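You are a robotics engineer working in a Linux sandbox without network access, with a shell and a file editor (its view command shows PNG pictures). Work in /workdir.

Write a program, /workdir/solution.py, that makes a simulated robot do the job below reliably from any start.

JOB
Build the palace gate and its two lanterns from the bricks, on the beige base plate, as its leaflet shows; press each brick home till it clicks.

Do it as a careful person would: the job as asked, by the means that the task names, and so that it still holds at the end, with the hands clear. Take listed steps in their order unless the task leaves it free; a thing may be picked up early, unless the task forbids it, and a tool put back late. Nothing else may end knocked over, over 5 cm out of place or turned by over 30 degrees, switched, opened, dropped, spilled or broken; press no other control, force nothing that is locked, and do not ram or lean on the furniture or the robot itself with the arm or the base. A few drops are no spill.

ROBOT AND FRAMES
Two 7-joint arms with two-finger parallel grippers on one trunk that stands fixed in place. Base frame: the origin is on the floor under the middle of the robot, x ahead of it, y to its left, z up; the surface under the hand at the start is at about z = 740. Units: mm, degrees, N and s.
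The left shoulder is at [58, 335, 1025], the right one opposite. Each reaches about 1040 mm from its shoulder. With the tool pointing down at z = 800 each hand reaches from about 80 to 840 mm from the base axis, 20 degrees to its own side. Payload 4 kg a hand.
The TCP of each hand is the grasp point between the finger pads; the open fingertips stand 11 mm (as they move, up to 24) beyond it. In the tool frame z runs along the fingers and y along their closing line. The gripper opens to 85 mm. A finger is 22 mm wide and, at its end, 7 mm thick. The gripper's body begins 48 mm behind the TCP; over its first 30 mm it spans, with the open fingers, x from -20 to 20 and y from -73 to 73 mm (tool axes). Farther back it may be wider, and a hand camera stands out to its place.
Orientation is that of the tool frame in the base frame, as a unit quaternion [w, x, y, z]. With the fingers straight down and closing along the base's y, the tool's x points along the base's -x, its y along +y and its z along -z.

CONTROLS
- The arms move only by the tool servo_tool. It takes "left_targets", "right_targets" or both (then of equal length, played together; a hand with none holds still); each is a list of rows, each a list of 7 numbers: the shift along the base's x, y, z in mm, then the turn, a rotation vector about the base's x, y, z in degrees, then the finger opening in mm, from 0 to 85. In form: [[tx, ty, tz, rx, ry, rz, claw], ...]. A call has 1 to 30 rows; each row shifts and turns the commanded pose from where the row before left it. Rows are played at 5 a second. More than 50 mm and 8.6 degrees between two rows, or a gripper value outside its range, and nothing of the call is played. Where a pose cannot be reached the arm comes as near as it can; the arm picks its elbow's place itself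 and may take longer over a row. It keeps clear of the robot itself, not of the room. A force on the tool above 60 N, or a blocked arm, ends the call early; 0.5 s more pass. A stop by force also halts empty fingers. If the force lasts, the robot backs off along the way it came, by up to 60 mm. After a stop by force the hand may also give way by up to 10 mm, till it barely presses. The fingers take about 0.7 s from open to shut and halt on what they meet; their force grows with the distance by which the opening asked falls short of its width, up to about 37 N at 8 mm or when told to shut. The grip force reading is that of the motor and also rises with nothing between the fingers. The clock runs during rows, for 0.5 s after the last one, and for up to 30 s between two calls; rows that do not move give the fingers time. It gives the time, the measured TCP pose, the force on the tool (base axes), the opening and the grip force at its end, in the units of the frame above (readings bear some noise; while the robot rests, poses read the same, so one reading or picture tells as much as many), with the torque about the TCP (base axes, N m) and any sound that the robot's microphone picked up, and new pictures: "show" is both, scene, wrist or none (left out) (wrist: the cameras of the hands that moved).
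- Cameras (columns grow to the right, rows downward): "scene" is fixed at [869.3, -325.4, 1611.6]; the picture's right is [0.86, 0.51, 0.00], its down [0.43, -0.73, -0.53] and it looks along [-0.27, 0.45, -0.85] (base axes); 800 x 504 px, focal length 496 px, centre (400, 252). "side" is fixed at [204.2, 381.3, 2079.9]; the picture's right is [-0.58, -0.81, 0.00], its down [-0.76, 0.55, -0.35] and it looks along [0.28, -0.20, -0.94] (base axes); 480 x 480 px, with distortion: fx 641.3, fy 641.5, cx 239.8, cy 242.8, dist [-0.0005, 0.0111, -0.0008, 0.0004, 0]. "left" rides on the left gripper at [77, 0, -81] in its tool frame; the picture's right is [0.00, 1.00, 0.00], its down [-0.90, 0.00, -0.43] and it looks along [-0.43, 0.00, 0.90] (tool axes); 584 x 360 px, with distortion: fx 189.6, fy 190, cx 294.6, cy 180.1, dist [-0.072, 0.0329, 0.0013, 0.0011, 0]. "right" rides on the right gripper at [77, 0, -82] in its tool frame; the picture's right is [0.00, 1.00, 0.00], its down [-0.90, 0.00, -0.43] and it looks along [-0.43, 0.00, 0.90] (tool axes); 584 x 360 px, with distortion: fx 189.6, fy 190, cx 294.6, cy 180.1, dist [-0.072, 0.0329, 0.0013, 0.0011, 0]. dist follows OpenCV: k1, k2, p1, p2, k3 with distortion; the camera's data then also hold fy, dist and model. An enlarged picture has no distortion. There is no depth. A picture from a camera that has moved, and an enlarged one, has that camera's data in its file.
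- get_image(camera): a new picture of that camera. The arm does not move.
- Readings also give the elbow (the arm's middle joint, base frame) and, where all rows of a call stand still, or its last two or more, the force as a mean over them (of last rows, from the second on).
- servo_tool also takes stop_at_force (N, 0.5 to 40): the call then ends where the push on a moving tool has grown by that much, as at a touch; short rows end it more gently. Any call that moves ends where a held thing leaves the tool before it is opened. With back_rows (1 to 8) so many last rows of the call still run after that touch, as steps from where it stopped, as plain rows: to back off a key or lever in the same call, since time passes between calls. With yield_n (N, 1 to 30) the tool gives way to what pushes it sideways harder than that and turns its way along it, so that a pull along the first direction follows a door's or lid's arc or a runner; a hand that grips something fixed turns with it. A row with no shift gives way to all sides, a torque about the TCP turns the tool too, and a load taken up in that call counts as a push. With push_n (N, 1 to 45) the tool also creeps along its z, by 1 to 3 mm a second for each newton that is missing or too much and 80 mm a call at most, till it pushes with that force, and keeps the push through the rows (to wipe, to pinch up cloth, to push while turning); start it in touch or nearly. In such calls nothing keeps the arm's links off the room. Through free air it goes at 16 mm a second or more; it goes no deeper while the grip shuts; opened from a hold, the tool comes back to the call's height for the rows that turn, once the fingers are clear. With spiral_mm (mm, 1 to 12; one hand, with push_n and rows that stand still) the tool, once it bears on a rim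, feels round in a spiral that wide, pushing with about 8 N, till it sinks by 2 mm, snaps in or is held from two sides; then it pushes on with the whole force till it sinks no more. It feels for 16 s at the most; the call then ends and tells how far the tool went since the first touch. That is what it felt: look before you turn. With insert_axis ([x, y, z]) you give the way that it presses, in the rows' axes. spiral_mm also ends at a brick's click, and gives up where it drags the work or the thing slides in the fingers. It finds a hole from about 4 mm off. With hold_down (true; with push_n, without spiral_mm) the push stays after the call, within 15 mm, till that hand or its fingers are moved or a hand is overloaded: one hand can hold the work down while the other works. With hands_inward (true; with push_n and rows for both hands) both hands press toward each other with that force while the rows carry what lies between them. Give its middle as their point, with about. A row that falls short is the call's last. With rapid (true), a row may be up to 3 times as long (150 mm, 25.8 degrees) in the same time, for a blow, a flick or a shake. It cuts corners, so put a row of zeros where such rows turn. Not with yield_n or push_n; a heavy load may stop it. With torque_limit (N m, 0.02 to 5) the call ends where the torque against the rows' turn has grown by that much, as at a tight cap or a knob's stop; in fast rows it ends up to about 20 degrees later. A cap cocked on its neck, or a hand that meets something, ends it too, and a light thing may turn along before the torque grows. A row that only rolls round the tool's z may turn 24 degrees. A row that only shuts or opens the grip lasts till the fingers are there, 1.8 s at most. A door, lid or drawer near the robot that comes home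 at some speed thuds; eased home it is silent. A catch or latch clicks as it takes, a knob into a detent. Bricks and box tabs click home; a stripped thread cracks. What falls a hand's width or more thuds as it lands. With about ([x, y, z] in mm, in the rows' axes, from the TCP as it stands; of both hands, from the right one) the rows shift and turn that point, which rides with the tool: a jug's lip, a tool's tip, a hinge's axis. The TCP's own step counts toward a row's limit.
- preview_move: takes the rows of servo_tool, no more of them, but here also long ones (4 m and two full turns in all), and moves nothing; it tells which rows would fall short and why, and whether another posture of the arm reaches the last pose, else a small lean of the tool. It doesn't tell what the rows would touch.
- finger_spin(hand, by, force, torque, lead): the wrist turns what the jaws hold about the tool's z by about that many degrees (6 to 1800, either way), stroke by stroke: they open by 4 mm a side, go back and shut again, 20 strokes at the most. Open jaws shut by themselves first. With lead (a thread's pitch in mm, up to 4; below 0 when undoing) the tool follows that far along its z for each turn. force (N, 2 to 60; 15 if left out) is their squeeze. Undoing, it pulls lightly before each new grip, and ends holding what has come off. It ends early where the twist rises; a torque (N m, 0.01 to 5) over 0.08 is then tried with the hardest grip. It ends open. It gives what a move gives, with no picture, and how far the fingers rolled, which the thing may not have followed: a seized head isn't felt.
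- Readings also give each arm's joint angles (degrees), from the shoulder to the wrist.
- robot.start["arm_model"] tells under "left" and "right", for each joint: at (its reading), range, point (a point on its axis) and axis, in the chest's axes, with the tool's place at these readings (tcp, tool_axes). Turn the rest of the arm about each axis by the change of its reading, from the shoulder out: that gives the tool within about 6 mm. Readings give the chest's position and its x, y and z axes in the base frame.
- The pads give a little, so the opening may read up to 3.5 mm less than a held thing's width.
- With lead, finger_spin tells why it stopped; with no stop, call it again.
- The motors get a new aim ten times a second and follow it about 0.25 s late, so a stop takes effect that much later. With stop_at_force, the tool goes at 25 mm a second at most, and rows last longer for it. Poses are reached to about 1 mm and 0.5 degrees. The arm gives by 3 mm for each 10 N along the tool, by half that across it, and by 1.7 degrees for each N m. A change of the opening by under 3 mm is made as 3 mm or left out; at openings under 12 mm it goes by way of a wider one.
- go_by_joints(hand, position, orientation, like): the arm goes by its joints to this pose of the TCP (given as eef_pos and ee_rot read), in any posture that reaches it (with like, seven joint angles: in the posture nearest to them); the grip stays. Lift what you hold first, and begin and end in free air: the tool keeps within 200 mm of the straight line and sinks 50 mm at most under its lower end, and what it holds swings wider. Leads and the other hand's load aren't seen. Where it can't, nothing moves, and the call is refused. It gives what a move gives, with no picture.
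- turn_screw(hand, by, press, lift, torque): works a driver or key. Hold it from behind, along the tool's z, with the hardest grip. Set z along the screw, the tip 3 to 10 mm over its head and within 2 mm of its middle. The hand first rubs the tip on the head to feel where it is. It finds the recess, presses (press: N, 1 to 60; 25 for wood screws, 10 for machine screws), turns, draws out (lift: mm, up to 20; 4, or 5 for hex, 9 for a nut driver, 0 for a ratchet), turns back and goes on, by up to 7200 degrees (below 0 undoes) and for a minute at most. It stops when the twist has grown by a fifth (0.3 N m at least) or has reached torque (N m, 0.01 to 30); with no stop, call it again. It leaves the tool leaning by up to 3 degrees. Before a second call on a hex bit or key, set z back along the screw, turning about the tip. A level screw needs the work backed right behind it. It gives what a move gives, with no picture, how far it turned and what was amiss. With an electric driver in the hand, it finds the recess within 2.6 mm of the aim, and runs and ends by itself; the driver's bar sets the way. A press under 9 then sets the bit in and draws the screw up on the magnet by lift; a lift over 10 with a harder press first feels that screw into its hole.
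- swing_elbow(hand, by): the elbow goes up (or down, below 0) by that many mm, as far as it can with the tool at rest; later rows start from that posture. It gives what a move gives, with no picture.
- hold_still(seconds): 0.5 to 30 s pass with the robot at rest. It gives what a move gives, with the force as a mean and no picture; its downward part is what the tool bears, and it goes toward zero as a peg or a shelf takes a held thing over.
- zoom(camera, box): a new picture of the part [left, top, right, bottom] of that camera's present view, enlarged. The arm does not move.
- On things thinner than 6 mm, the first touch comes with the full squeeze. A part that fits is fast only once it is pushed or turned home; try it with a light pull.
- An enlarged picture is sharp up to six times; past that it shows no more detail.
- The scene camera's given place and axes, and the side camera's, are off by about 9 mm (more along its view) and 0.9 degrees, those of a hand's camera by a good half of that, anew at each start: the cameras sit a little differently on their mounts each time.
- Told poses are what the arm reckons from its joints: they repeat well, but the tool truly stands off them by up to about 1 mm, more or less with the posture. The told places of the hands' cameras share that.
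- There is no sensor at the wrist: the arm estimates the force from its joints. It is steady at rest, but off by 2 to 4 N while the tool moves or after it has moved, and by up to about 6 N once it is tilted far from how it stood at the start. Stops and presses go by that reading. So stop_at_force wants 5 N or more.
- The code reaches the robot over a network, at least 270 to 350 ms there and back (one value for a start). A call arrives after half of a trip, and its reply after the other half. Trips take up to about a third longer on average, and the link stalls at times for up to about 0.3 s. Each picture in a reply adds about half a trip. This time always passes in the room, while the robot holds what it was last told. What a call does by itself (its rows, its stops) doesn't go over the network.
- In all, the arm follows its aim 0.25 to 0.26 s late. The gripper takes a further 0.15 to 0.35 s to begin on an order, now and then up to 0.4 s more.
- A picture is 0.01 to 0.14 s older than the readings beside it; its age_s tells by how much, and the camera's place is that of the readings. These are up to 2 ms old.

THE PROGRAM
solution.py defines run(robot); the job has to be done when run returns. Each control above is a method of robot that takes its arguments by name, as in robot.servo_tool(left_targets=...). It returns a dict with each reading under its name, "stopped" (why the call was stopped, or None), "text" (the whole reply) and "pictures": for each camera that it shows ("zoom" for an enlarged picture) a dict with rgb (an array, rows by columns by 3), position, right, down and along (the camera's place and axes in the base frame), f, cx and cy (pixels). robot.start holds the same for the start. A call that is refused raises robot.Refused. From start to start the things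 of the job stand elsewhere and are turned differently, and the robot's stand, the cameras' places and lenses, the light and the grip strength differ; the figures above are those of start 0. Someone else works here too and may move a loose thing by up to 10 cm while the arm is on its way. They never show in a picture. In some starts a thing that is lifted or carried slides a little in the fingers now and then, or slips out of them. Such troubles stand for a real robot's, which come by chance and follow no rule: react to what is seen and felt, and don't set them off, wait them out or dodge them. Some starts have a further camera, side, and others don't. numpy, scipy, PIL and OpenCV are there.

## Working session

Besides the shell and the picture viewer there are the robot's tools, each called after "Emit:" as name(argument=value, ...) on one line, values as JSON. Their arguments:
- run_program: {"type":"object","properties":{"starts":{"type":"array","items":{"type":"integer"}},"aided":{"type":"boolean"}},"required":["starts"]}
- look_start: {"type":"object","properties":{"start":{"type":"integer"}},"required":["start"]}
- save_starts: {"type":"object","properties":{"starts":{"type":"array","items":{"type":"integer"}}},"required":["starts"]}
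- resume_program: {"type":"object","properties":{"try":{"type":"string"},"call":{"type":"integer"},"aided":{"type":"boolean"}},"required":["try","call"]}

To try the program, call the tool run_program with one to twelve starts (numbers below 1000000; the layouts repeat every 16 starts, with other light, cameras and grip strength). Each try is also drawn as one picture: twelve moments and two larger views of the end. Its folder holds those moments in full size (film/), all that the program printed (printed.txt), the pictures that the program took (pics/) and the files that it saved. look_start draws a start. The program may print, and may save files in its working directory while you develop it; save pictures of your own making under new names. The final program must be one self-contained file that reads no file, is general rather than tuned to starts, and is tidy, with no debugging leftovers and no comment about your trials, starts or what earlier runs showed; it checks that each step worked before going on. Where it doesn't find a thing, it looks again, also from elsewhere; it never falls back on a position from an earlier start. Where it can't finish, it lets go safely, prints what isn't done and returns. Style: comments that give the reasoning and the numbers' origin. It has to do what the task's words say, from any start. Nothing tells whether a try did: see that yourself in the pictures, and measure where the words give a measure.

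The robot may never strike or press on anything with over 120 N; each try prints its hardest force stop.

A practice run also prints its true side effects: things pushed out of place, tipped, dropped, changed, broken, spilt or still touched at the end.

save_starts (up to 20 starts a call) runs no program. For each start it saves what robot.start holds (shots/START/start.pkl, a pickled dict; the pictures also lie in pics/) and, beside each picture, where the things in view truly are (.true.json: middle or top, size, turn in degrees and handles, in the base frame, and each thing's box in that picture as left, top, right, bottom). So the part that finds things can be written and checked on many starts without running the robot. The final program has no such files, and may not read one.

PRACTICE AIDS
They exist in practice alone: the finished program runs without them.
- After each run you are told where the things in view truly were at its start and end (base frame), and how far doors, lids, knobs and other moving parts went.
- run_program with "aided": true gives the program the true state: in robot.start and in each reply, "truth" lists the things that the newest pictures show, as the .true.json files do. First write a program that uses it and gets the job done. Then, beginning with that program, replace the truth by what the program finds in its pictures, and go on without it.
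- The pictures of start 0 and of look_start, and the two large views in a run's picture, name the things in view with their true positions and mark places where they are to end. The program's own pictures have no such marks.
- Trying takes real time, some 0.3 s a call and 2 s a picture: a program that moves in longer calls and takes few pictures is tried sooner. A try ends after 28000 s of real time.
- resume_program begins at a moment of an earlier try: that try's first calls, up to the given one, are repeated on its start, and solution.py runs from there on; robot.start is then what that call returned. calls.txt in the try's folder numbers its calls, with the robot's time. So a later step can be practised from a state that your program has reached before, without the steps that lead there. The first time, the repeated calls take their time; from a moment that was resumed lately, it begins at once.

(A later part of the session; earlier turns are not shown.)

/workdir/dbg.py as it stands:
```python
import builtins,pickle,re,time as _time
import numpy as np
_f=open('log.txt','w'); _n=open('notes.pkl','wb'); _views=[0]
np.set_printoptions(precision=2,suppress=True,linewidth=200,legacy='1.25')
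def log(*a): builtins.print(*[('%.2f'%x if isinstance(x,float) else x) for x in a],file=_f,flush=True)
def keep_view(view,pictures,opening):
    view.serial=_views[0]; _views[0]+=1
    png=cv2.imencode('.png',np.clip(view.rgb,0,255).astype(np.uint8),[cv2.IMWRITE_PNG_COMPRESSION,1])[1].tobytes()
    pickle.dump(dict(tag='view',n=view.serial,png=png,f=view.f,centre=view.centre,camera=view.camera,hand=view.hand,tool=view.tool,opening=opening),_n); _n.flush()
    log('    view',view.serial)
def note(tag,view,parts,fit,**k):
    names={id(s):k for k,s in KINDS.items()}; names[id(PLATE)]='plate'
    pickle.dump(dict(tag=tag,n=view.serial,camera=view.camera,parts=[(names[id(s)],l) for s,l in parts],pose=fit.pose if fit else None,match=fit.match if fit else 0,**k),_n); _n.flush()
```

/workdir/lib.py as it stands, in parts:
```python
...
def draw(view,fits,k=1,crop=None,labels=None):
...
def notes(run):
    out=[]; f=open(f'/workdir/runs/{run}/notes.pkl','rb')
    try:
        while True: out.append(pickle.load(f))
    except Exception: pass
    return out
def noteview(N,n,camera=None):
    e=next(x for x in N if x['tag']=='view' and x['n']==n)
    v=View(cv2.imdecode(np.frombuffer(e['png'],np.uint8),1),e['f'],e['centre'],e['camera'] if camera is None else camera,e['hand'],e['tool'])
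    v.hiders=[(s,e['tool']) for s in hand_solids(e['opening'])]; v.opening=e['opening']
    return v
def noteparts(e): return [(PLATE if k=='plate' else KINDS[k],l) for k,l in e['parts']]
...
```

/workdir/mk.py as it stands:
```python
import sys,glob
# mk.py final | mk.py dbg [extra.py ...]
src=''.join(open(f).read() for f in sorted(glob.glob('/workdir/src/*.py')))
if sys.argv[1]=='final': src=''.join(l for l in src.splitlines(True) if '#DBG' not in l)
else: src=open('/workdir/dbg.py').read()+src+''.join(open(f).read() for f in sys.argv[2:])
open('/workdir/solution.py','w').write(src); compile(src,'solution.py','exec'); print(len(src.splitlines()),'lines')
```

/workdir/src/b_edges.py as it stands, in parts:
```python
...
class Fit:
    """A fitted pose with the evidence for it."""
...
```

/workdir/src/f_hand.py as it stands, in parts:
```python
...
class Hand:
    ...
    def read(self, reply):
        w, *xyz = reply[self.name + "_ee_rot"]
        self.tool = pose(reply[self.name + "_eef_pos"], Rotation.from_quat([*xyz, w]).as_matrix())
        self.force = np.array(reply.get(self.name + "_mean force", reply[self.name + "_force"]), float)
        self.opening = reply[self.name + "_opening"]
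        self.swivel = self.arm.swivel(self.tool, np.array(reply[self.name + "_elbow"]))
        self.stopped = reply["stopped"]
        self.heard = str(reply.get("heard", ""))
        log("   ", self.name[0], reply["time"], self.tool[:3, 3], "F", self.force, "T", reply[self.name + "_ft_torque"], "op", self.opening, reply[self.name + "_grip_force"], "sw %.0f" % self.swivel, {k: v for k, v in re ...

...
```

```bash
cd /workdir; sed -i 's/if v and not k.startswith(("left_", "right_", "chest", "text", "pictures", "truth", "time", "arm_model"))}/if not k.startswith(("left_", "right_", "chest", "text", "pictures", "truth", "time", "arm_model")) and v}/' src/f_hand.py; python3 fake.py
```

```text
0 cpu 5 sim 542 calls 277 cal3 cal3 L L L L L R R L L R L [l16w blacksl] R [l-16w blacksl] L R L L L L-5 L R
1 cpu 4 sim 627 calls 314 cal3 cal3 L L15 L L10 L-10 L10 L5 L15 L5 R10 L10 L5 [r8w blacksl] L15 R10 R [l8 whitero] R10 L [l-16 orange2] R10 R R10
2 cpu 3 sim 497 calls 254 cal3 cal3 L L L L L R R R R L L L R R10 L L10 L L-5 R L10
3 cpu 5 sim 515 calls 265 cal3 cal3 L [l-8r10w grey2x3] L L L L L L L L R L L L-10 L L L-5 L L-15 L R
4 cpu 3 sim 515 calls 262 cal3 cal3 L5 R L L L-5 L L-5 L L5 R5 L L5 L R10 L R L L L10 R
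5 cpu 3 sim 487 calls 263 cal3 cal3 L L L L L R5 R L L L5 L L5 L15 L L L L L R5 L10
6 cpu 3 sim 499 calls 259 cal3 cal3 R L10 L L L R R L R R L L L R R-10 L10 L L5 L L
7 cpu 3 sim 495 calls 252 cal3 cal3 R5 L R R L5 R R5 R R L5 L10 L10 L-15 R L-5 R L-5 L L-5 SETBACK no loose black cap is known
8 cpu 4 sim 468 calls 244 cal3 cal3 L L-15 L L L L-5 L L L L L L R L L L L L-15 L L
9 cpu 6 sim 499 calls 257 cal3 cal3 L L10 L L L R R R R R L L [lr-20 blacksl] L L10 L5 L-15 L L L R
10 cpu 4 sim 503 calls 263 cal3 cal3 L R R R L R R R R L L L L R R R L L-5 R L
11 cpu 6 sim 627 calls 315 cal3 cal3 R [l-8r-10 grey2x3] R R R L-10 R R R R [l red2x2] R [l teal2x4] R R [l blacksl] R R R L-5 L L-5 L R
12 cpu 4 sim 549 calls 273 cal3 cal3 L [l8w grey2x3] L L L L L L L L5 R5 L L R5 R5 R-5 L-5 R10 L-15 R-5 L5
13 cpu 4 sim 478 calls 256 cal3 cal3 L L5 L L L R L L L R L L R-5 L5 L L L L L R
14 cpu 4 sim 501 calls 256 cal3 cal3 R L-5 L L L L L L L R L L L R L L-5 L L L R-5
15 cpu 5 sim 525 calls 272 cal3 cal3 L R R R L-5 R R L L R L L15 [l8w blacksl] L R L R10 L L R L15
```

```bash
cd /workdir; python3 mk.py dbg exp_press.py
```

```text
1513 lines
```

Emit:
run_program(starts=[6,10])

```text
start 6: the program ran to its end; ended at 321 s after 182 calls; force stops 0; side effects: palace is still touched; picture: runs/012_start6/film.png
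truly, at the start (base frame, mm): beige base plate middle [542.0, 28.0, 745.0], turned 139.0 degrees; grey two-by-three brick middle [690.0, -337.0, 752.0], turned 62.0 degrees; grey two-by-three brick middle [788.0, 144.0, 752.0], turned -48.0 degrees; red two-by-two brick middle [520.0, -188.0, 752.0], turned -78.0 degrees; red two-by-two brick middle [610.0, -171.0, 752.0], turned -100.0 degrees; teal two-by-six brick middle [586.0, 413.0, 752.0], turned 110.0 degrees; black two-by-three sloped brick middle [428.0, -261.0, 752.0], turned -57.0 degrees; yellow two-by-two brick middle [663.0, -110.0, 752.0], turned -125.0 degrees; black two-by-three sloped brick middle [433.0, 414.0, 752.0], turned 44.0 degrees; red two-by-two brick middle [443.0, 177.0, 752.0], turned 100.0 degrees; red two-by-two brick middle [608.0, -291.0, 752.0], turned -91.0 degrees; teal two-by-four brick middle [668.0, 353.0, 752.0], turned -96.0 degrees; black two-by-three sloped brick middle [720.0, 87.0, 752.0], turned -95.0 degrees; black two-by-three sloped brick middle [567.0, 221.0, 752.0], turned -118.0 degrees; yellow round brick middle [497.0, -325.0, 752.0], turned -37.0 degrees; white round brick middle [800.0, 331.0, 752.0], turned 30.0 degrees
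truly, at the end (base frame, mm): beige base plate middle [544.0, 28.0, 745.0], turned 140.0 degrees; grey two-by-three brick middle [554.0, -22.0, 758.0], turned 140.0 degrees; grey two-by-three brick middle [493.0, 29.0, 758.0], turned -40.0 degrees; red two-by-two brick middle [520.0, -188.0, 752.0], turned -78.0 degrees; red two-by-two brick middle [610.0, -171.0, 752.0], turned -100.0 degrees; teal two-by-six brick middle [586.0, 413.0, 752.0], turned 110.0 degrees; black two-by-three sloped brick middle [428.0, -261.0, 752.0], turned -57.0 degrees; yellow two-by-two brick middle [663.0, -110.0, 752.0], turned -125.0 degrees; black two-by-three sloped brick middle [433.0, 414.0, 752.0], turned 44.0 degrees; red two-by-two brick middle [549.0, -18.0, 786.0], turned 50.0 degrees; red two-by-two brick middle [608.0, -291.0, 752.0], turned -91.0 degrees; teal two-by-four brick middle [668.0, 353.0, 752.0], turned -96.0 degrees; black two-by-three sloped brick middle [720.0, 87.0, 752.0], turned -95.0 degrees; black two-by-three sloped brick middle [567.0, 221.0, 752.0], turned -118.0 degrees; yellow round brick middle [497.0, -325.0, 752.0], turned -37.0 degrees; white round brick middle [800.0, 331.0, 752.0], turned 30.0 degrees
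SETBACK 2 no click

start 10: the program ran to its end; ended at 389 s after 242 calls; force stops 0; side effects: palace is still touched; picture: runs/012_start10/film.png
truly, at the start (base frame, mm): beige base plate middle [588.0, -9.0, 745.0], turned -59.0 degrees; grey two-by-three brick middle [505.0, -388.0, 752.0], turned -154.0 degrees; grey two-by-three brick middle [516.0, 144.0, 752.0], turned 95.0 degrees; red two-by-two brick middle [357.0, -103.0, 752.0], turned -72.0 degrees; red two-by-two brick middle [568.0, -186.0, 752.0], turned -93.0 degrees; teal two-by-six brick middle [556.0, 414.0, 752.0], turned 110.0 degrees; black two-by-three sloped brick middle [427.0, -108.0, 752.0], turned 25.0 degrees; yellow two-by-two brick middle [514.0, -290.0, 752.0], turned -105.0 degrees; black two-by-three sloped brick middle [386.0, -17.0, 752.0], turned 119.0 degrees; red two-by-two brick middle [371.0, 273.0, 752.0], turned 97.0 degrees; red two-by-two brick middle [396.0, -296.0, 752.0], turned -102.0 degrees; teal two-by-four brick middle [459.0, 254.0, 752.0], turned -106.0 degrees; black two-by-three sloped brick middle [382.0, 340.0, 752.0], turned -172.0 degrees; black two-by-three sloped brick middle [643.0, 324.0, 752.0], turned -82.0 degrees; yellow round brick middle [636.0, -151.0, 752.0], turned 112.0 degrees; white round brick middle [378.0, 177.0, 752.0], turned 164.0 degrees
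truly, at the end (base frame, mm): beige base plate middle [591.0, -8.0, 745.0], turned -58.0 degrees; grey two-by-three brick middle [543.0, 8.0, 758.0], turned -58.0 degrees; grey two-by-three brick middle [586.0, -59.0, 758.0], turned 122.0 degrees; red two-by-two brick middle [357.0, -103.0, 752.0], turned -72.0 degrees; red two-by-two brick middle [580.0, -52.0, 787.0], turned -58.0 degrees; teal two-by-six brick middle [556.0, 414.0, 752.0], turned 110.0 degrees; black two-by-three sloped brick middle [427.0, -108.0, 752.0], turned 25.0 degrees; yellow two-by-two brick middle [514.0, -290.0, 752.0], turned -105.0 degrees; black two-by-three sloped brick middle [386.0, -17.0, 752.0], turned 119.0 degrees; red two-by-two brick middle [371.0, 273.0, 752.0], turned 97.0 degrees; red two-by-two brick middle [396.0, -296.0, 752.0], turned -102.0 degrees; teal two-by-four brick middle [459.0, 254.0, 752.0], turned -106.0 degrees; black two-by-three sloped brick middle [382.0, 340.0, 752.0], turned -172.0 degrees; black two-by-three sloped brick middle [643.0, 324.0, 752.0], turned -82.0 degrees; yellow round brick middle [636.0, -151.0, 752.0], turned 112.0 degrees; white round brick middle [378.0, 177.0, 752.0], turned 164.0 degrees
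SETBACK 2 no click
```

```bash
cd /workdir; grep -v "^    [lrv]" runs/012_start6/log.txt | grep -v "^travel" | cut -c1-170 | awk '/^   P/{n++; if(n>14 && $0 !~ /click/) next} {print}' | head -90
```

```text
mount right [-0.13  0.45 -9.11] [-0.23 -0.25 -0.34] [544.34  28.51] 139.17 [0.92, 0.89, 0.88, 0.93] 1.28
mount left [ 2.27 -3.25 -4.74] [-0.17  0.39 -0.02] [540.35  28.15] 139.41 [0.89, 0.92, 0.93, 0.94] 2.22
survey [540.35  28.15] 139.41 [(array([881.,  60.]), -4.0), (array([599., 495.]), -1.0)] 20 ['black cap', 'black cap', 'black slope', 'black slope', 'black slope', 'black
PLAN 0 grey 2x3 [ 692.01 -337.09  749.6 ] right final lean 0 0 w 32 cost 11
sight grey 2x3 ('0.62', array([-0.07,  0.34, -0.04]), -0.2115158862527542)
grasp [ 0.42  0.5  30.3 ] [ 0.    0.   29.92]
held 0.69 [-0.36  1.48 31.32] d [-0.77  1.48  1.02] [ 0.12 -0.54  0.37]
held 0.14 [-2.26  1.55 32.08] d [-1.9   0.07  0.77] [ 0.   -0.16  0.14]
seat 0.10 0.82 [ 1.32  0.81 -1.87] [ 0.    0.01 -0.25]
held 0.60 [-2.27  1.43 30.7 ] d [-0.01 -0.12 -1.38] [-0.08  0.25 -0.04]
seat 0.87 0.69 [ 2.61 -0.67  0.03] [ 0.04 -0.02  0.02]
TRY 0 grey 2x3 [0 0 0] 0 at [-0.15  0.27  6.89] f0 [0.48 0.58 1.78]
   P [ 0.43 -0.35  3.89] [0.13 0.23 0.1 ] F [0.5  0.15 2.29] 
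   P [ 0.26 -0.51  3.9 ] [ 0.2   0.38 -0.  ] F [0.84 1.04 4.81] 
   P [-0.25 -1.03  3.6 ] [ 0.09  0.34 -0.04] F [0.15 2.24 9.71] 
   P [-0.7  -1.08  2.1 ] [ 0.2   0.38 -0.04] F [-0.25  2.34 10.74] 
   P [-0.68 -1.24  2.09] [ 0.02  0.19 -0.04] F [ 0.44  3.85 14.52] 
   P [-0.58 -1.81 -0.31] [ 0.02  0.19 -0.04] F [ 0.19  3.56 13.3 ] click
RESULT 0 grey 2x3 [0 0 0] 0 clicked F 13 rel [-0.58 -1.81 -0.31]
PLAN 1 grey 2x3 [786.43 143.63 749.6 ] left final lean 10 0 w 32 cost 22
sight grey 2x3 ('0.75', array([-0.08,  0.11, -0.02]), -0.021110417985324797)
grasp [-2.76 -0.35 32.32] [-2.56 -0.   31.51]
held 0.68 [-2.46  0.38 32.99] d [0.3  0.38 0.67] [ 0.09 -0.64 -0.05]
held 0.70 [-3.11  0.21 32.16] d [-0.65 -0.17 -0.83] [-0.11 -0.    0.06]
seat 0.86 0.77 [-3.34  0.93  0.04] [0.05 0.01 0.4 ]
held 0.67 [-2.13  0.24 31.93] d [ 0.98  0.04 -0.23] [ 0.02  0.26 -0.02]
seat 0.84 0.71 [-0.14 -0.06  0.1 ] [0.04 0.   0.  ]
TRY 1 grey 2x3 [1 0 0] 2.40 at [ 1.04 -0.75  6.61] f0 [-0.59  0.54  2.15]
   P [1.25 0.4  3.94] [0.23 0.34 0.22] F [-0.35 -0.24  0.9 ] 
   P [1.25 0.4  3.74] [0.23 0.34 0.22] F [ 1.33 -0.13  5.6 ] 
   P [1.19 0.48 3.44] [0.23 0.34 0.22] F [ 2.74 -0.03  9.39] 
   P [1.18 0.24 3.14] [0.19 0.44 0.22] F [ 4.01  0.08 12.96] 
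   P [0.97 0.33 0.54] [0.19 0.44 0.22] F [ 2.94 -0.15 13.46] 
   P [0.85 0.28 0.44] [0.08 0.41 0.23] F [ 4.13  0.07 17.14] 
   P [ 0.58  0.45 -0.04] [0.11 0.66 0.23] F [ 5.27  0.19 20.11] click
RESULT 1 grey 2x3 [1 0 0] 2.40 clicked F 20 rel [ 0.58  0.45 -0.04]
PLAN 2 red 2x2 [440.57 177.52 749.6 ] left final lean 0 0 w 32 cost 6
sight red 2x2 ('0.79', array([-0.05, -0.51, -0.08]), 0.02570132423559702)
grasp [ 0.36  0.18 27.2 ] [ 0.    0.   27.32]
held 0.70 [-0.34 -0.08 27.52] d [-0.7  -0.08  0.32] [ 0.01 -0.81  0.04]
held 0.66 [-1.01  0.25 27.36] d [-0.67  0.34 -0.16] [0.08 0.13 0.  ]
seat 0.79 0.57 [-0.89  0.48  0.25] [ 0.03 -0.01  0.25]
held 0.69 [-0.62  0.25 27.61] d [ 0.4  -0.01  0.25] [0.02 0.19 0.03]
seat 0.77 0.55 [0.37 0.11 0.49] [ 0.04 -0.    0.01]
TRY 2 red 2x2 [0 1 0] 2.40 at [0.46 0.24 7.22] f0 [-0.47 -0.78  1.38]
   P [0.08 2.54 3.52] [-0.16 -0.1  -0.25] F [-0.15 -0.13  0.27] 
RESULT 2 red 2x2 [0 1 0] 2.40 no F 25 rel [1.42 2.63 2.52]
held 0.65 [-0.72  0.57 27.31] d [-0.11  0.32 -0.3 ] [ 0.03 -1.3   0.01]
seat 0.77 0.55 [ 0.2  -0.84  0.55] [0.04 0.01 0.03]
TRY 2 red 2x2 [0 1 0] 1.80 at [-0.1  -0.35  6.57] f0 [-1.22 -1.13  1.24]
RESULT 2 red 2x2 [0 1 0] 1.80 no F 25 rel [1.01 2.05 2.77]
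held 0.65 [-0.35  0.54 26.57] d [ 0.38 -0.03 -0.74] [ 0.03 -0.27 -0.05]
seat 0.76 0.55 [ 0.35 -0.39  0.65] [0.03 0.01 0.04]
TRY 2 red 2x2 [0 1 0] 1.20 at [-0.22 -0.5   6.72] f0 [ 0.04 -0.55  0.94]
RESULT 2 red 2x2 [0 1 0] 1.20 no F 27 rel [1.3  1.4  3.72]
held 0.68 [-0.3   0.38 25.86] d [ 0.04 -0.17 -0.71] [-0.12 -0.4   0.1 ]
seat 0.78 0.55 [ 0.29 -0.03  0.32] [ 0.03 -0.01  0.06]
TRY 2 red 2x2 [0 1 0] 0.60 at [ 0.93 -0.28  7.15] f0 [-0.26  0.09  1.18]
RESULT 2 red 2x2 [0 1 0] 0.60 no F 26 rel [2.44 0.98 4.14]
held 0.69 [-0.56  0.26 26.37] d [-0.25 -0.11  0.51] [-0.16 -0.16  0.16]
seat 0.78 0.54 [ 0.65 -0.23  0.35] [ 0.03 -0.    0.03]
TRY 2 red 2x2 [0 1 0] 0 at [ 0.74 -0.25  6.61] f0 [-0.06 -1.02  0.81]
RESULT 2 red 2x2 [0 1 0] 0 no F 26 rel [2.29 0.37 3.21]
held 0.66 [-0.47  0.47 26.06] d [ 0.09  0.21 -0.3 ] [ 0.   -0.25  0.01]
seat 0.77 0.55 [ 0.25 -0.47  0.28] [ 0.03 -0.    0.04]
TRY 2 red 2x2 [0 1 0] 0 at [-0.43  0.13  6.89] f0 [-1.18 -0.13  0.47]
RESULT 2 red 2x2 [0 1 0] 0 no F 25 rel [ 1.41 -0.09  3.99]
held 0.68 [-0.61  0.39 26.61] d [-0.14 -0.08  0.55] [-0.07 -0.01 -0.04]
seat 0.78 0.53 [-0.24  0.35  0.38] [ 0.03 -0.   -0.11]
SETBACK no click
```

```bash
cd /workdir; tail -62 runs/012_start6/log.txt | cut -c1-150 | grep -v "view" | sed 's/op 31.*//' ; grep -n -B8 -A3 "held 0.14" runs/012_start6/log.txt | cut -c1-170
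```

```text
   P [1.53 0.61 4.15] [-0.07  0.1   0.39] F [-2.95  0.11 12.72] 
    l 277.40 [546.4 -16.4 795.8] F [-3.26  2.66 16.95] T [0.22, 0.04, 0.0] 
   P [1.66 0.65 4.05] [0.03 0.14 0.39] F [-3.95  0.04 15.77] 
    l 279.20 [546.6 -16.6 795.8] F [-4.55  3.53 21.52] T [0.32, 0.09, 0.02] 
   P [1.94 0.63 4.05] [0.03 0.14 0.39] F [-5.5  -0.13 20.34] 
    l 280.90 [546.9 -16.5 796. ] F [-5.56  3.22 24.4 ] T [0.36, 0.11, 0.03] 
   P [2.1  0.9  4.25] [0.03 0.14 0.39] F [-6.07 -1.01 23.22] 
    l 282.70 [547.2 -16.7 795.9] F [-6.42  3.67 27.46] T [0.42, 0.11, 0.05] 
   P [2.44 0.98 4.14] [0.14 0.18 0.39] F [-7.02 -1.22 26.28] 
RESULT 2 red 2x2 [0 1 0] 0.60 no F 26 rel [2.44 0.98 4.14]
    l 284.60 [545.3 -15.1 800.8] F [-0.4 -1.1  0.9] T [0.12, -0.2, -0.05] 
held 0.69 [-0.56  0.26 26.37] d [-0.25 -0.11  0.51] [-0.16 -0.16  0.16]
seat 0.78 0.54 [ 0.65 -0.23  0.35] [ 0.03 -0.    0.03]
    l 287.20 [546.1 -16.5 798.9] F [-0.06 -1.02  0.81] T [0.07, -0.18, -0.01] 
TRY 2 red 2x2 [0 1 0] 0 at [ 0.74 -0.25  6.61] f0 [-0.06 -1.02  0.81]
    l 289.20 [546.2 -16.9 796. ] F [-0.05 -1.04  1.89] T [0.07, -0.16, 0.02] 
   P [0.96 0.06 3.71] [0.03 0.23 0.19] F [ 0.02 -0.01  1.08] 
    l 290.80 [546.2 -16.9 795.9] F [-1.18 -0.32  6.02] T [0.16, -0.12, 0.05] 
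   P [0.96 0.06 3.61] [0.03 0.23 0.3 ] F [-1.31 -0.18  5.21] 
    l 292.50 [546.3 -17.  795.9] F [-2.1   0.33  9.14] T [0.21, -0.08, 0.05] 
   P [1.06 0.14 3.61] [0.24 0.31 0.31] F [-2.43 -0.28  8.33] 
    l 294.20 [546.3 -17.1 795.9] F [-2.14  0.82 13.13] T [0.29, -0.06, 0.07] 
   P [1.18 0.09 3.61] [0.28 0.2  0.31] F [-2.78  0.07 12.32] 
    l 296.00 [546.4 -17.2 795.9] F [-3.1   1.51 16.23] T [0.33, -0.04, 0.07] 
   P [1.3  0.12 3.61] [0.39 0.24 0.31] F [-3.96 -0.02 15.42] 
    l 297.70 [546.6 -17.4 795.8] F [-4.36  2.4  20.47] T [0.48, -0.02, 0.09] 
   P [1.58 0.1  3.51] [0.38 0.24 0.46] F [-5.49 -0.14 19.66] 
    l 299.40 [547.  -17.4 795.6] F [-5.29  3.1  24.02] T [0.52, 0.04, 0.08] 
   P [1.87 0.41 3.31] [0.49 0.28 0.46] F [-6.65 -0.21 23.21] 
    l 301.00 [547.3 -17.7 795.5] F [-6.11  3.71 27.12] T [0.56, 0.06, 0.1] 
   P [2.29 0.37 3.21] [0.49 0.28 0.46] F [-7.67 -0.27 26.31] 
RESULT 2 red 2x2 [0 1 0] 0 no F 26 rel [2.29 0.37 3.21]
    l 302.90 [545.8 -16.7 801.3] F [-0.4 -0.2  0.5] T [-0.07, -0.22, -0.12] 
held 0.66 [-0.47  0.47 26.06] d [ 0.09  0.21 -0.3 ] [ 0.   -0.25  0.01]
seat 0.77 0.55 [ 0.25 -0.47  0.28] [ 0.03 -0.    0.04]
    l 305.60 [545.2 -16.3 798.8] F [-1.18 -0.13  0.47] T [-0.02, -0.23, -0.01] 
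TRY 2 red 2x2 [0 1 0] 0 at [-0.43  0.13  6.89] f0 [-1.18 -0.13  0.47]
    l 307.50 [545.7 -16.9 796.2] F [-1.54 -0.24  2.85] T [0.08, -0.35, -0.01] 
   P [ 0.45 -0.41  4.29] [-0.19 -0.21 -0.37] F [-0.21 -0.32  2.38] 
    l 309.20 [545.7 -16.9 796.2] F [-2.86  0.63  7.87] T [0.14, -0.31, 0.0] 
   P [ 0.43 -0.36  4.29] [-0.09 -0.17 -0.22] F [-1.78 -0.5   7.4 ] 
    l 310.90 [545.8 -17.  796.1] F [-3.85  1.28 11.  ] T [0.22, -0.27, 0.02] 
   P [ 0.55 -0.32  4.19] [ 0.02 -0.13 -0.22] F [-2.95 -0.63 10.53] 
    l 312.70 [545.9 -17.  796.1] F [-4.89  0.9  13.97] T [0.25, -0.25, 0.03] 
   P [ 0.65 -0.3   4.19] [-0.09 -0.17 -0.22] F [-3.51 -1.59 13.5 ] 
    l 314.50 [546.1 -17.2 796.1] F [-6.33  1.72 18.48] T [0.3, -0.15, 0.05] 
   P [ 0.88 -0.18  4.19] [ 0.24 -0.05 -0.21] F [-5.14 -1.89 18.01] 
    l 316.20 [546.3 -17.4 796. ] F [-7.33  2.42 21.51] T [0.38, -0.12, 0.06] 
   P [ 1.14 -0.16  4.09] [ 0.34 -0.01 -0.1 ] F [-6.35 -2.   21.04] 
    l 317.90 [546.5 -17.5 795.9] F [-7.26  2.68 25.23] T [0.47, -0.1, 0.05] 
   P [ 1.41 -0.09  3.99] [ 0.38 -0.12 -0.1 ] F [-6.46 -1.75 24.76] 
RESULT 2 red 2x2 [0 1 0] 0 no F 25 rel [ 1.41 -0.09  3.99]
    l 319.80 [545.4 -16.7 800.8] F [-1.5 -0.7  0.5] T [0.04, -0.24, -0.09] 
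held 0.68 [-0.61  0.39 26.61] d [-0.14 -0.08  0.55] [-0.07 -0.01 -0.04]
seat 0.78 0.53 [-0.24  0.35  0.38] [ 0.03 -0.   -0.11]
SETBACK no click
53-    r 116.10 [ 691.3 -337.   770.3] F [ 1.28 -0.78  1.49] T [0.11, 0.14, 0.08] op 31.60 23.00 sw 3 {"right joints allow a turn about the tool's z of": [270.0, -140.0]}
54-grasp [ 0.42  0.5  30.3 ] [ 0.    0.   29.92]
55-    r 117.80 [ 690.9 -337.3  808.4] F [0.4 0.1 0.6] T [0.03, 0.03, 0.0] op 31.60 21.90 sw 3 {"right joints allow a turn about the tool's z of": [270.0, -140.0]}
56-    view 13
57-held 0.69 [-0.36  1.48 31.32] d [-0.77  1.48  1.02] [ 0.12 -0.54  0.37]
58-travel right [[549.0, -23.0, 808.0]]
59-    r 122.00 [548.7 -23.  808.1] F [ 1.2 -0.1  0.8] T [0.14, 0.14, -0.1] op 31.60 23.10 sw 1 
60-    view 14
61:held 0.14 [-2.26  1.55 32.08] d [-1.9   0.07  0.77] [ 0.   -0.16  0.14]
62-    view 15
63-seat 0.10 0.82 [ 1.32  0.81 -1.87] [ 0.    0.01 -0.25]
64-    r 125.00 [548.7 -22.5 784.1] F [0.8 0.6 1.6] T [-0.06, 0.27, -0.04] op 31.60 22.80 sw 1 {"right joints allow a turn about the tool's z of": [320.0, -100.0]}
```

```bash
cd /workdir; cat > show.py <<'E'
from lib import *
import sys
# show.py run n1 n2 ... : notes' fits drawn on views (serial numbers)
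N=notes(sys.argv[1]); ims=[]
k=2 if len(sys.argv)<=6 else 1
for n in map(int,sys.argv[2:]):
    es=[e for e in N if e['n']==n and e['tag']!='view']
    v=noteview(N,n,es[0]['camera'] if es else None)
    fits=[Fit(v,noteparts(e),e['pose']) for e in es if e['pose'] is not None]
    im=draw(v,fits,k); im=cv2.resize(im,(876,538) if k==2 else (584,359),interpolation=cv2.INTER_AREA)
    cv2.putText(im,'%d %s'%(n,' '.join('%s %.2f'%(e['tag'],e['match']) for e in es)),(5,18),0,.6,(0,255,255),1,cv2.LINE_AA); ims.append(im)
c=2 if k==2 else 3
while len(ims)%c: ims.append(ims[0]*0)
cv2.imwrite('v/t.png',np.vstack([np.hstack(ims[i:i+c]) for i in range(0,len(ims),c)]))
E
grep -B1 -E "^(held|seat)" runs/012_start6/log.txt | grep -v "^--" | paste - - | awk '{printf "%s:%s:%s ",$2,$3,$4}'; python3 show.py 012_start6 14 15 16 17
```

```text
13:held:0.69 14:held:0.14 15:seat:0.10 16:held:0.60 17:seat:0.87 19:held:0.68 20:held:0.70 21:seat:0.86 22:held:0.67 23:seat:0.84 25:held:0.70 26:held:0.66 27:seat:0.79 28:held:0.69 29:seat:0.77 30:held:0.65 31:seat:0.77 32:held:0.65 33:seat:0.76 34:held:0.68 35:seat:0.78 36:held:0.69 37:seat:0.78 38:held:0.66 39:seat:0.77 40:held:0.68 41:seat:0.78 
```

View /workdir/v/t.png

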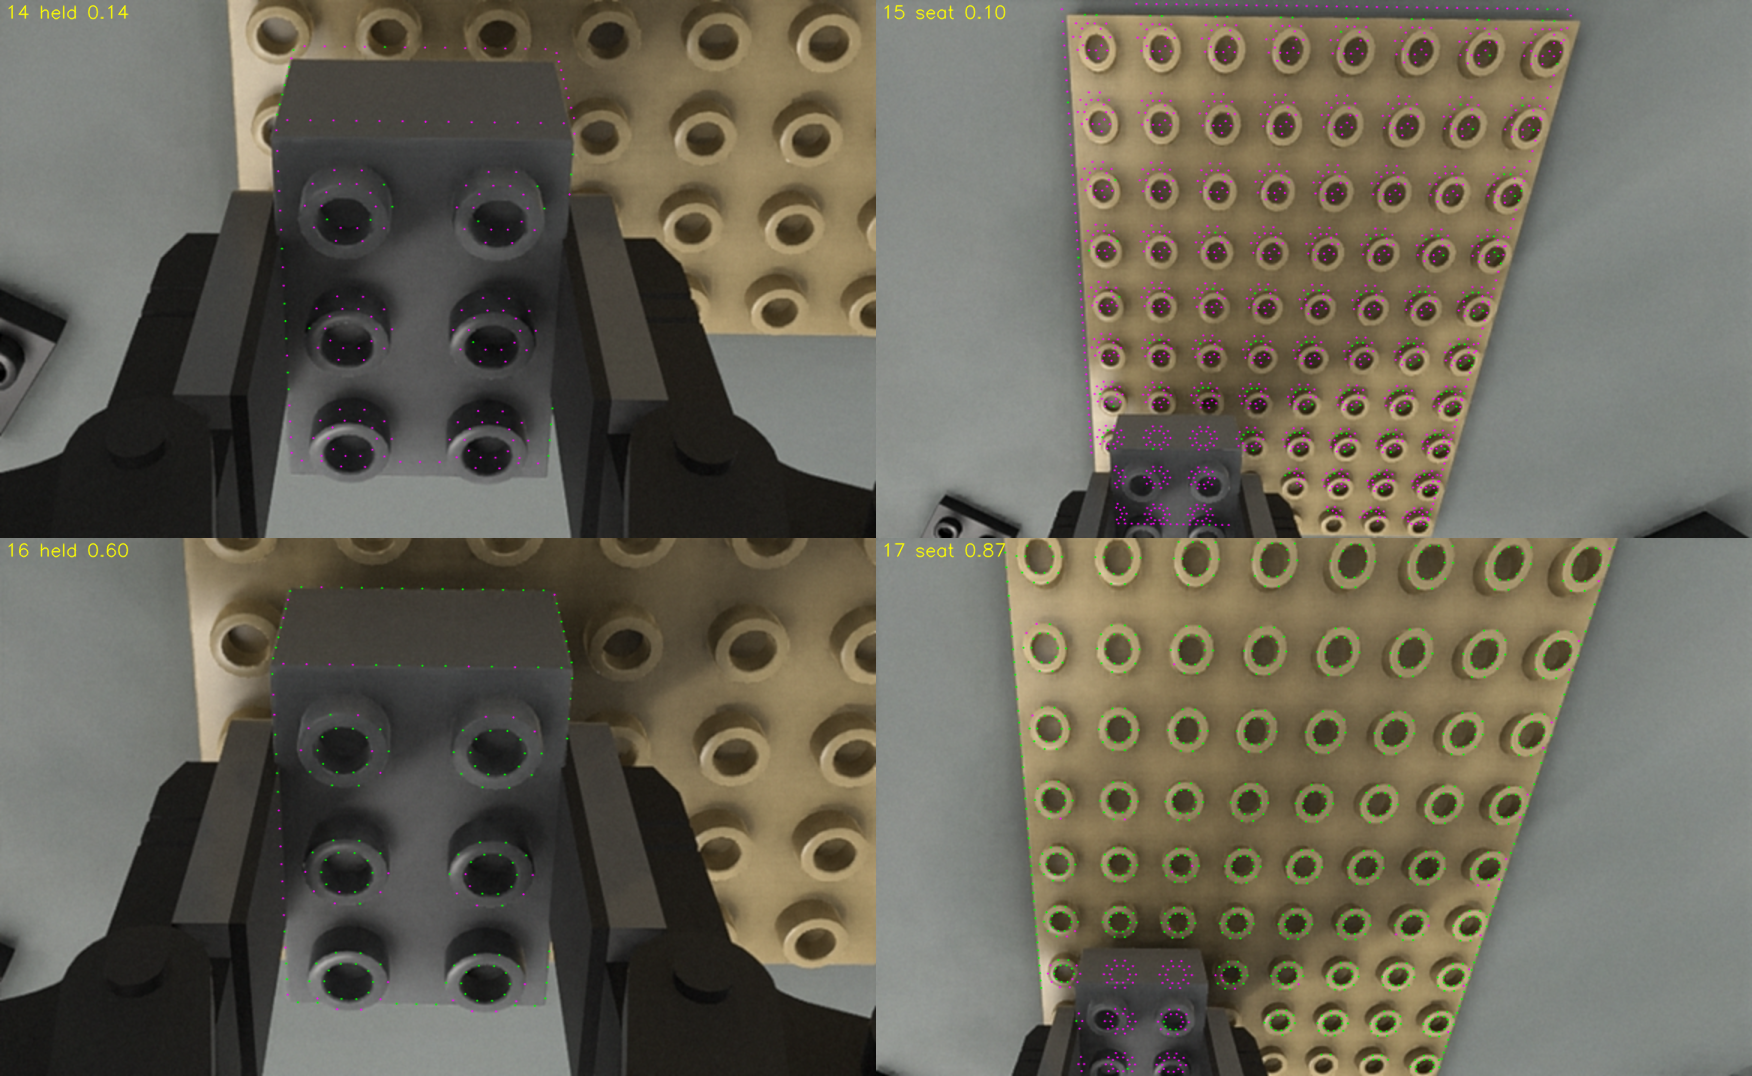

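```bash
cd /workdir && wc -l src/*.py && ls && cat mk.py && cat src/dbg.py 2>/dev/null || cat dbg.py
```

```text
  206 src/a_parts.py
  253 src/b_edges.py
  235 src/c_find.py
  222 src/d_arm.py
   85 src/e_plan.py
   99 src/f_hand.py
  368 src/g_job.py
 1468 total
data
dbg.py
e1.py
e2.py
e3.py
e4.py
exp_press.py
explib.py
fake.py
hb.py
leaf.py
lib.py
mk.py
pics
quiet.py
runs
sheet.py
shots
show.py
solution.py
src
start0
t.py
t1.py
t2.py
t3.py
t4.py
t5.py
t6.py
t7.py
t8.py
t9.py
v
import sys,glob
# mk.py final | mk.py dbg [extra.py ...]
src=''.join(open(f).read() for f in sorted(glob.glob('/workdir/src/*.py')))
if sys.argv[1]=='final': src=''.join(l for l in src.splitlines(True) if '#DBG' not in l)
else: src=open('/workdir/dbg.py').read()+src+''.join(open(f).read() for f in sys.argv[2:])
open('/workdir/solution.py','w').write(src); compile(src,'solution.py','exec'); print(len(src.splitlines()),'lines')
import builtins,pickle,re,time as _time
import numpy as np
_f=open('log.txt','w'); _n=open('notes.pkl','wb'); _views=[0]
np.set_printoptions(precision=2,suppress=True,linewidth=200,legacy='1.25')
def log(*a): builtins.print(*[('%.2f'%x if isinstance(x,float) else x) for x in a],file=_f,flush=True)
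def keep_view(view,pictures,opening):
    view.serial=_views[0]; _views[0]+=1
    png=cv2.imencode('.png',np.clip(view.rgb,0,255).astype(np.uint8),[cv2.IMWRITE_PNG_COMPRESSION,1])[1].tobytes()
    pickle.dump(dict(tag='view',n=view.serial,png=png,f=view.f,centre=view.centre,camera=view.camera,hand=view.hand,tool=view.tool,opening=opening),_n); _n.flush()
    log('    view',view.serial)
def note(tag,view,parts,fit,**k):
    names={id(s):k for k,s in KINDS.items()}; names[id(PLATE)]='plate'
    pickle.dump(dict(tag=tag,n=view.serial,camera=view.camera,parts=[(names[id(s)],l) for s,l in parts],pose=fit.pose if fit else None,match=fit.match if fit else 0,**k),_n); _n.flush()
```

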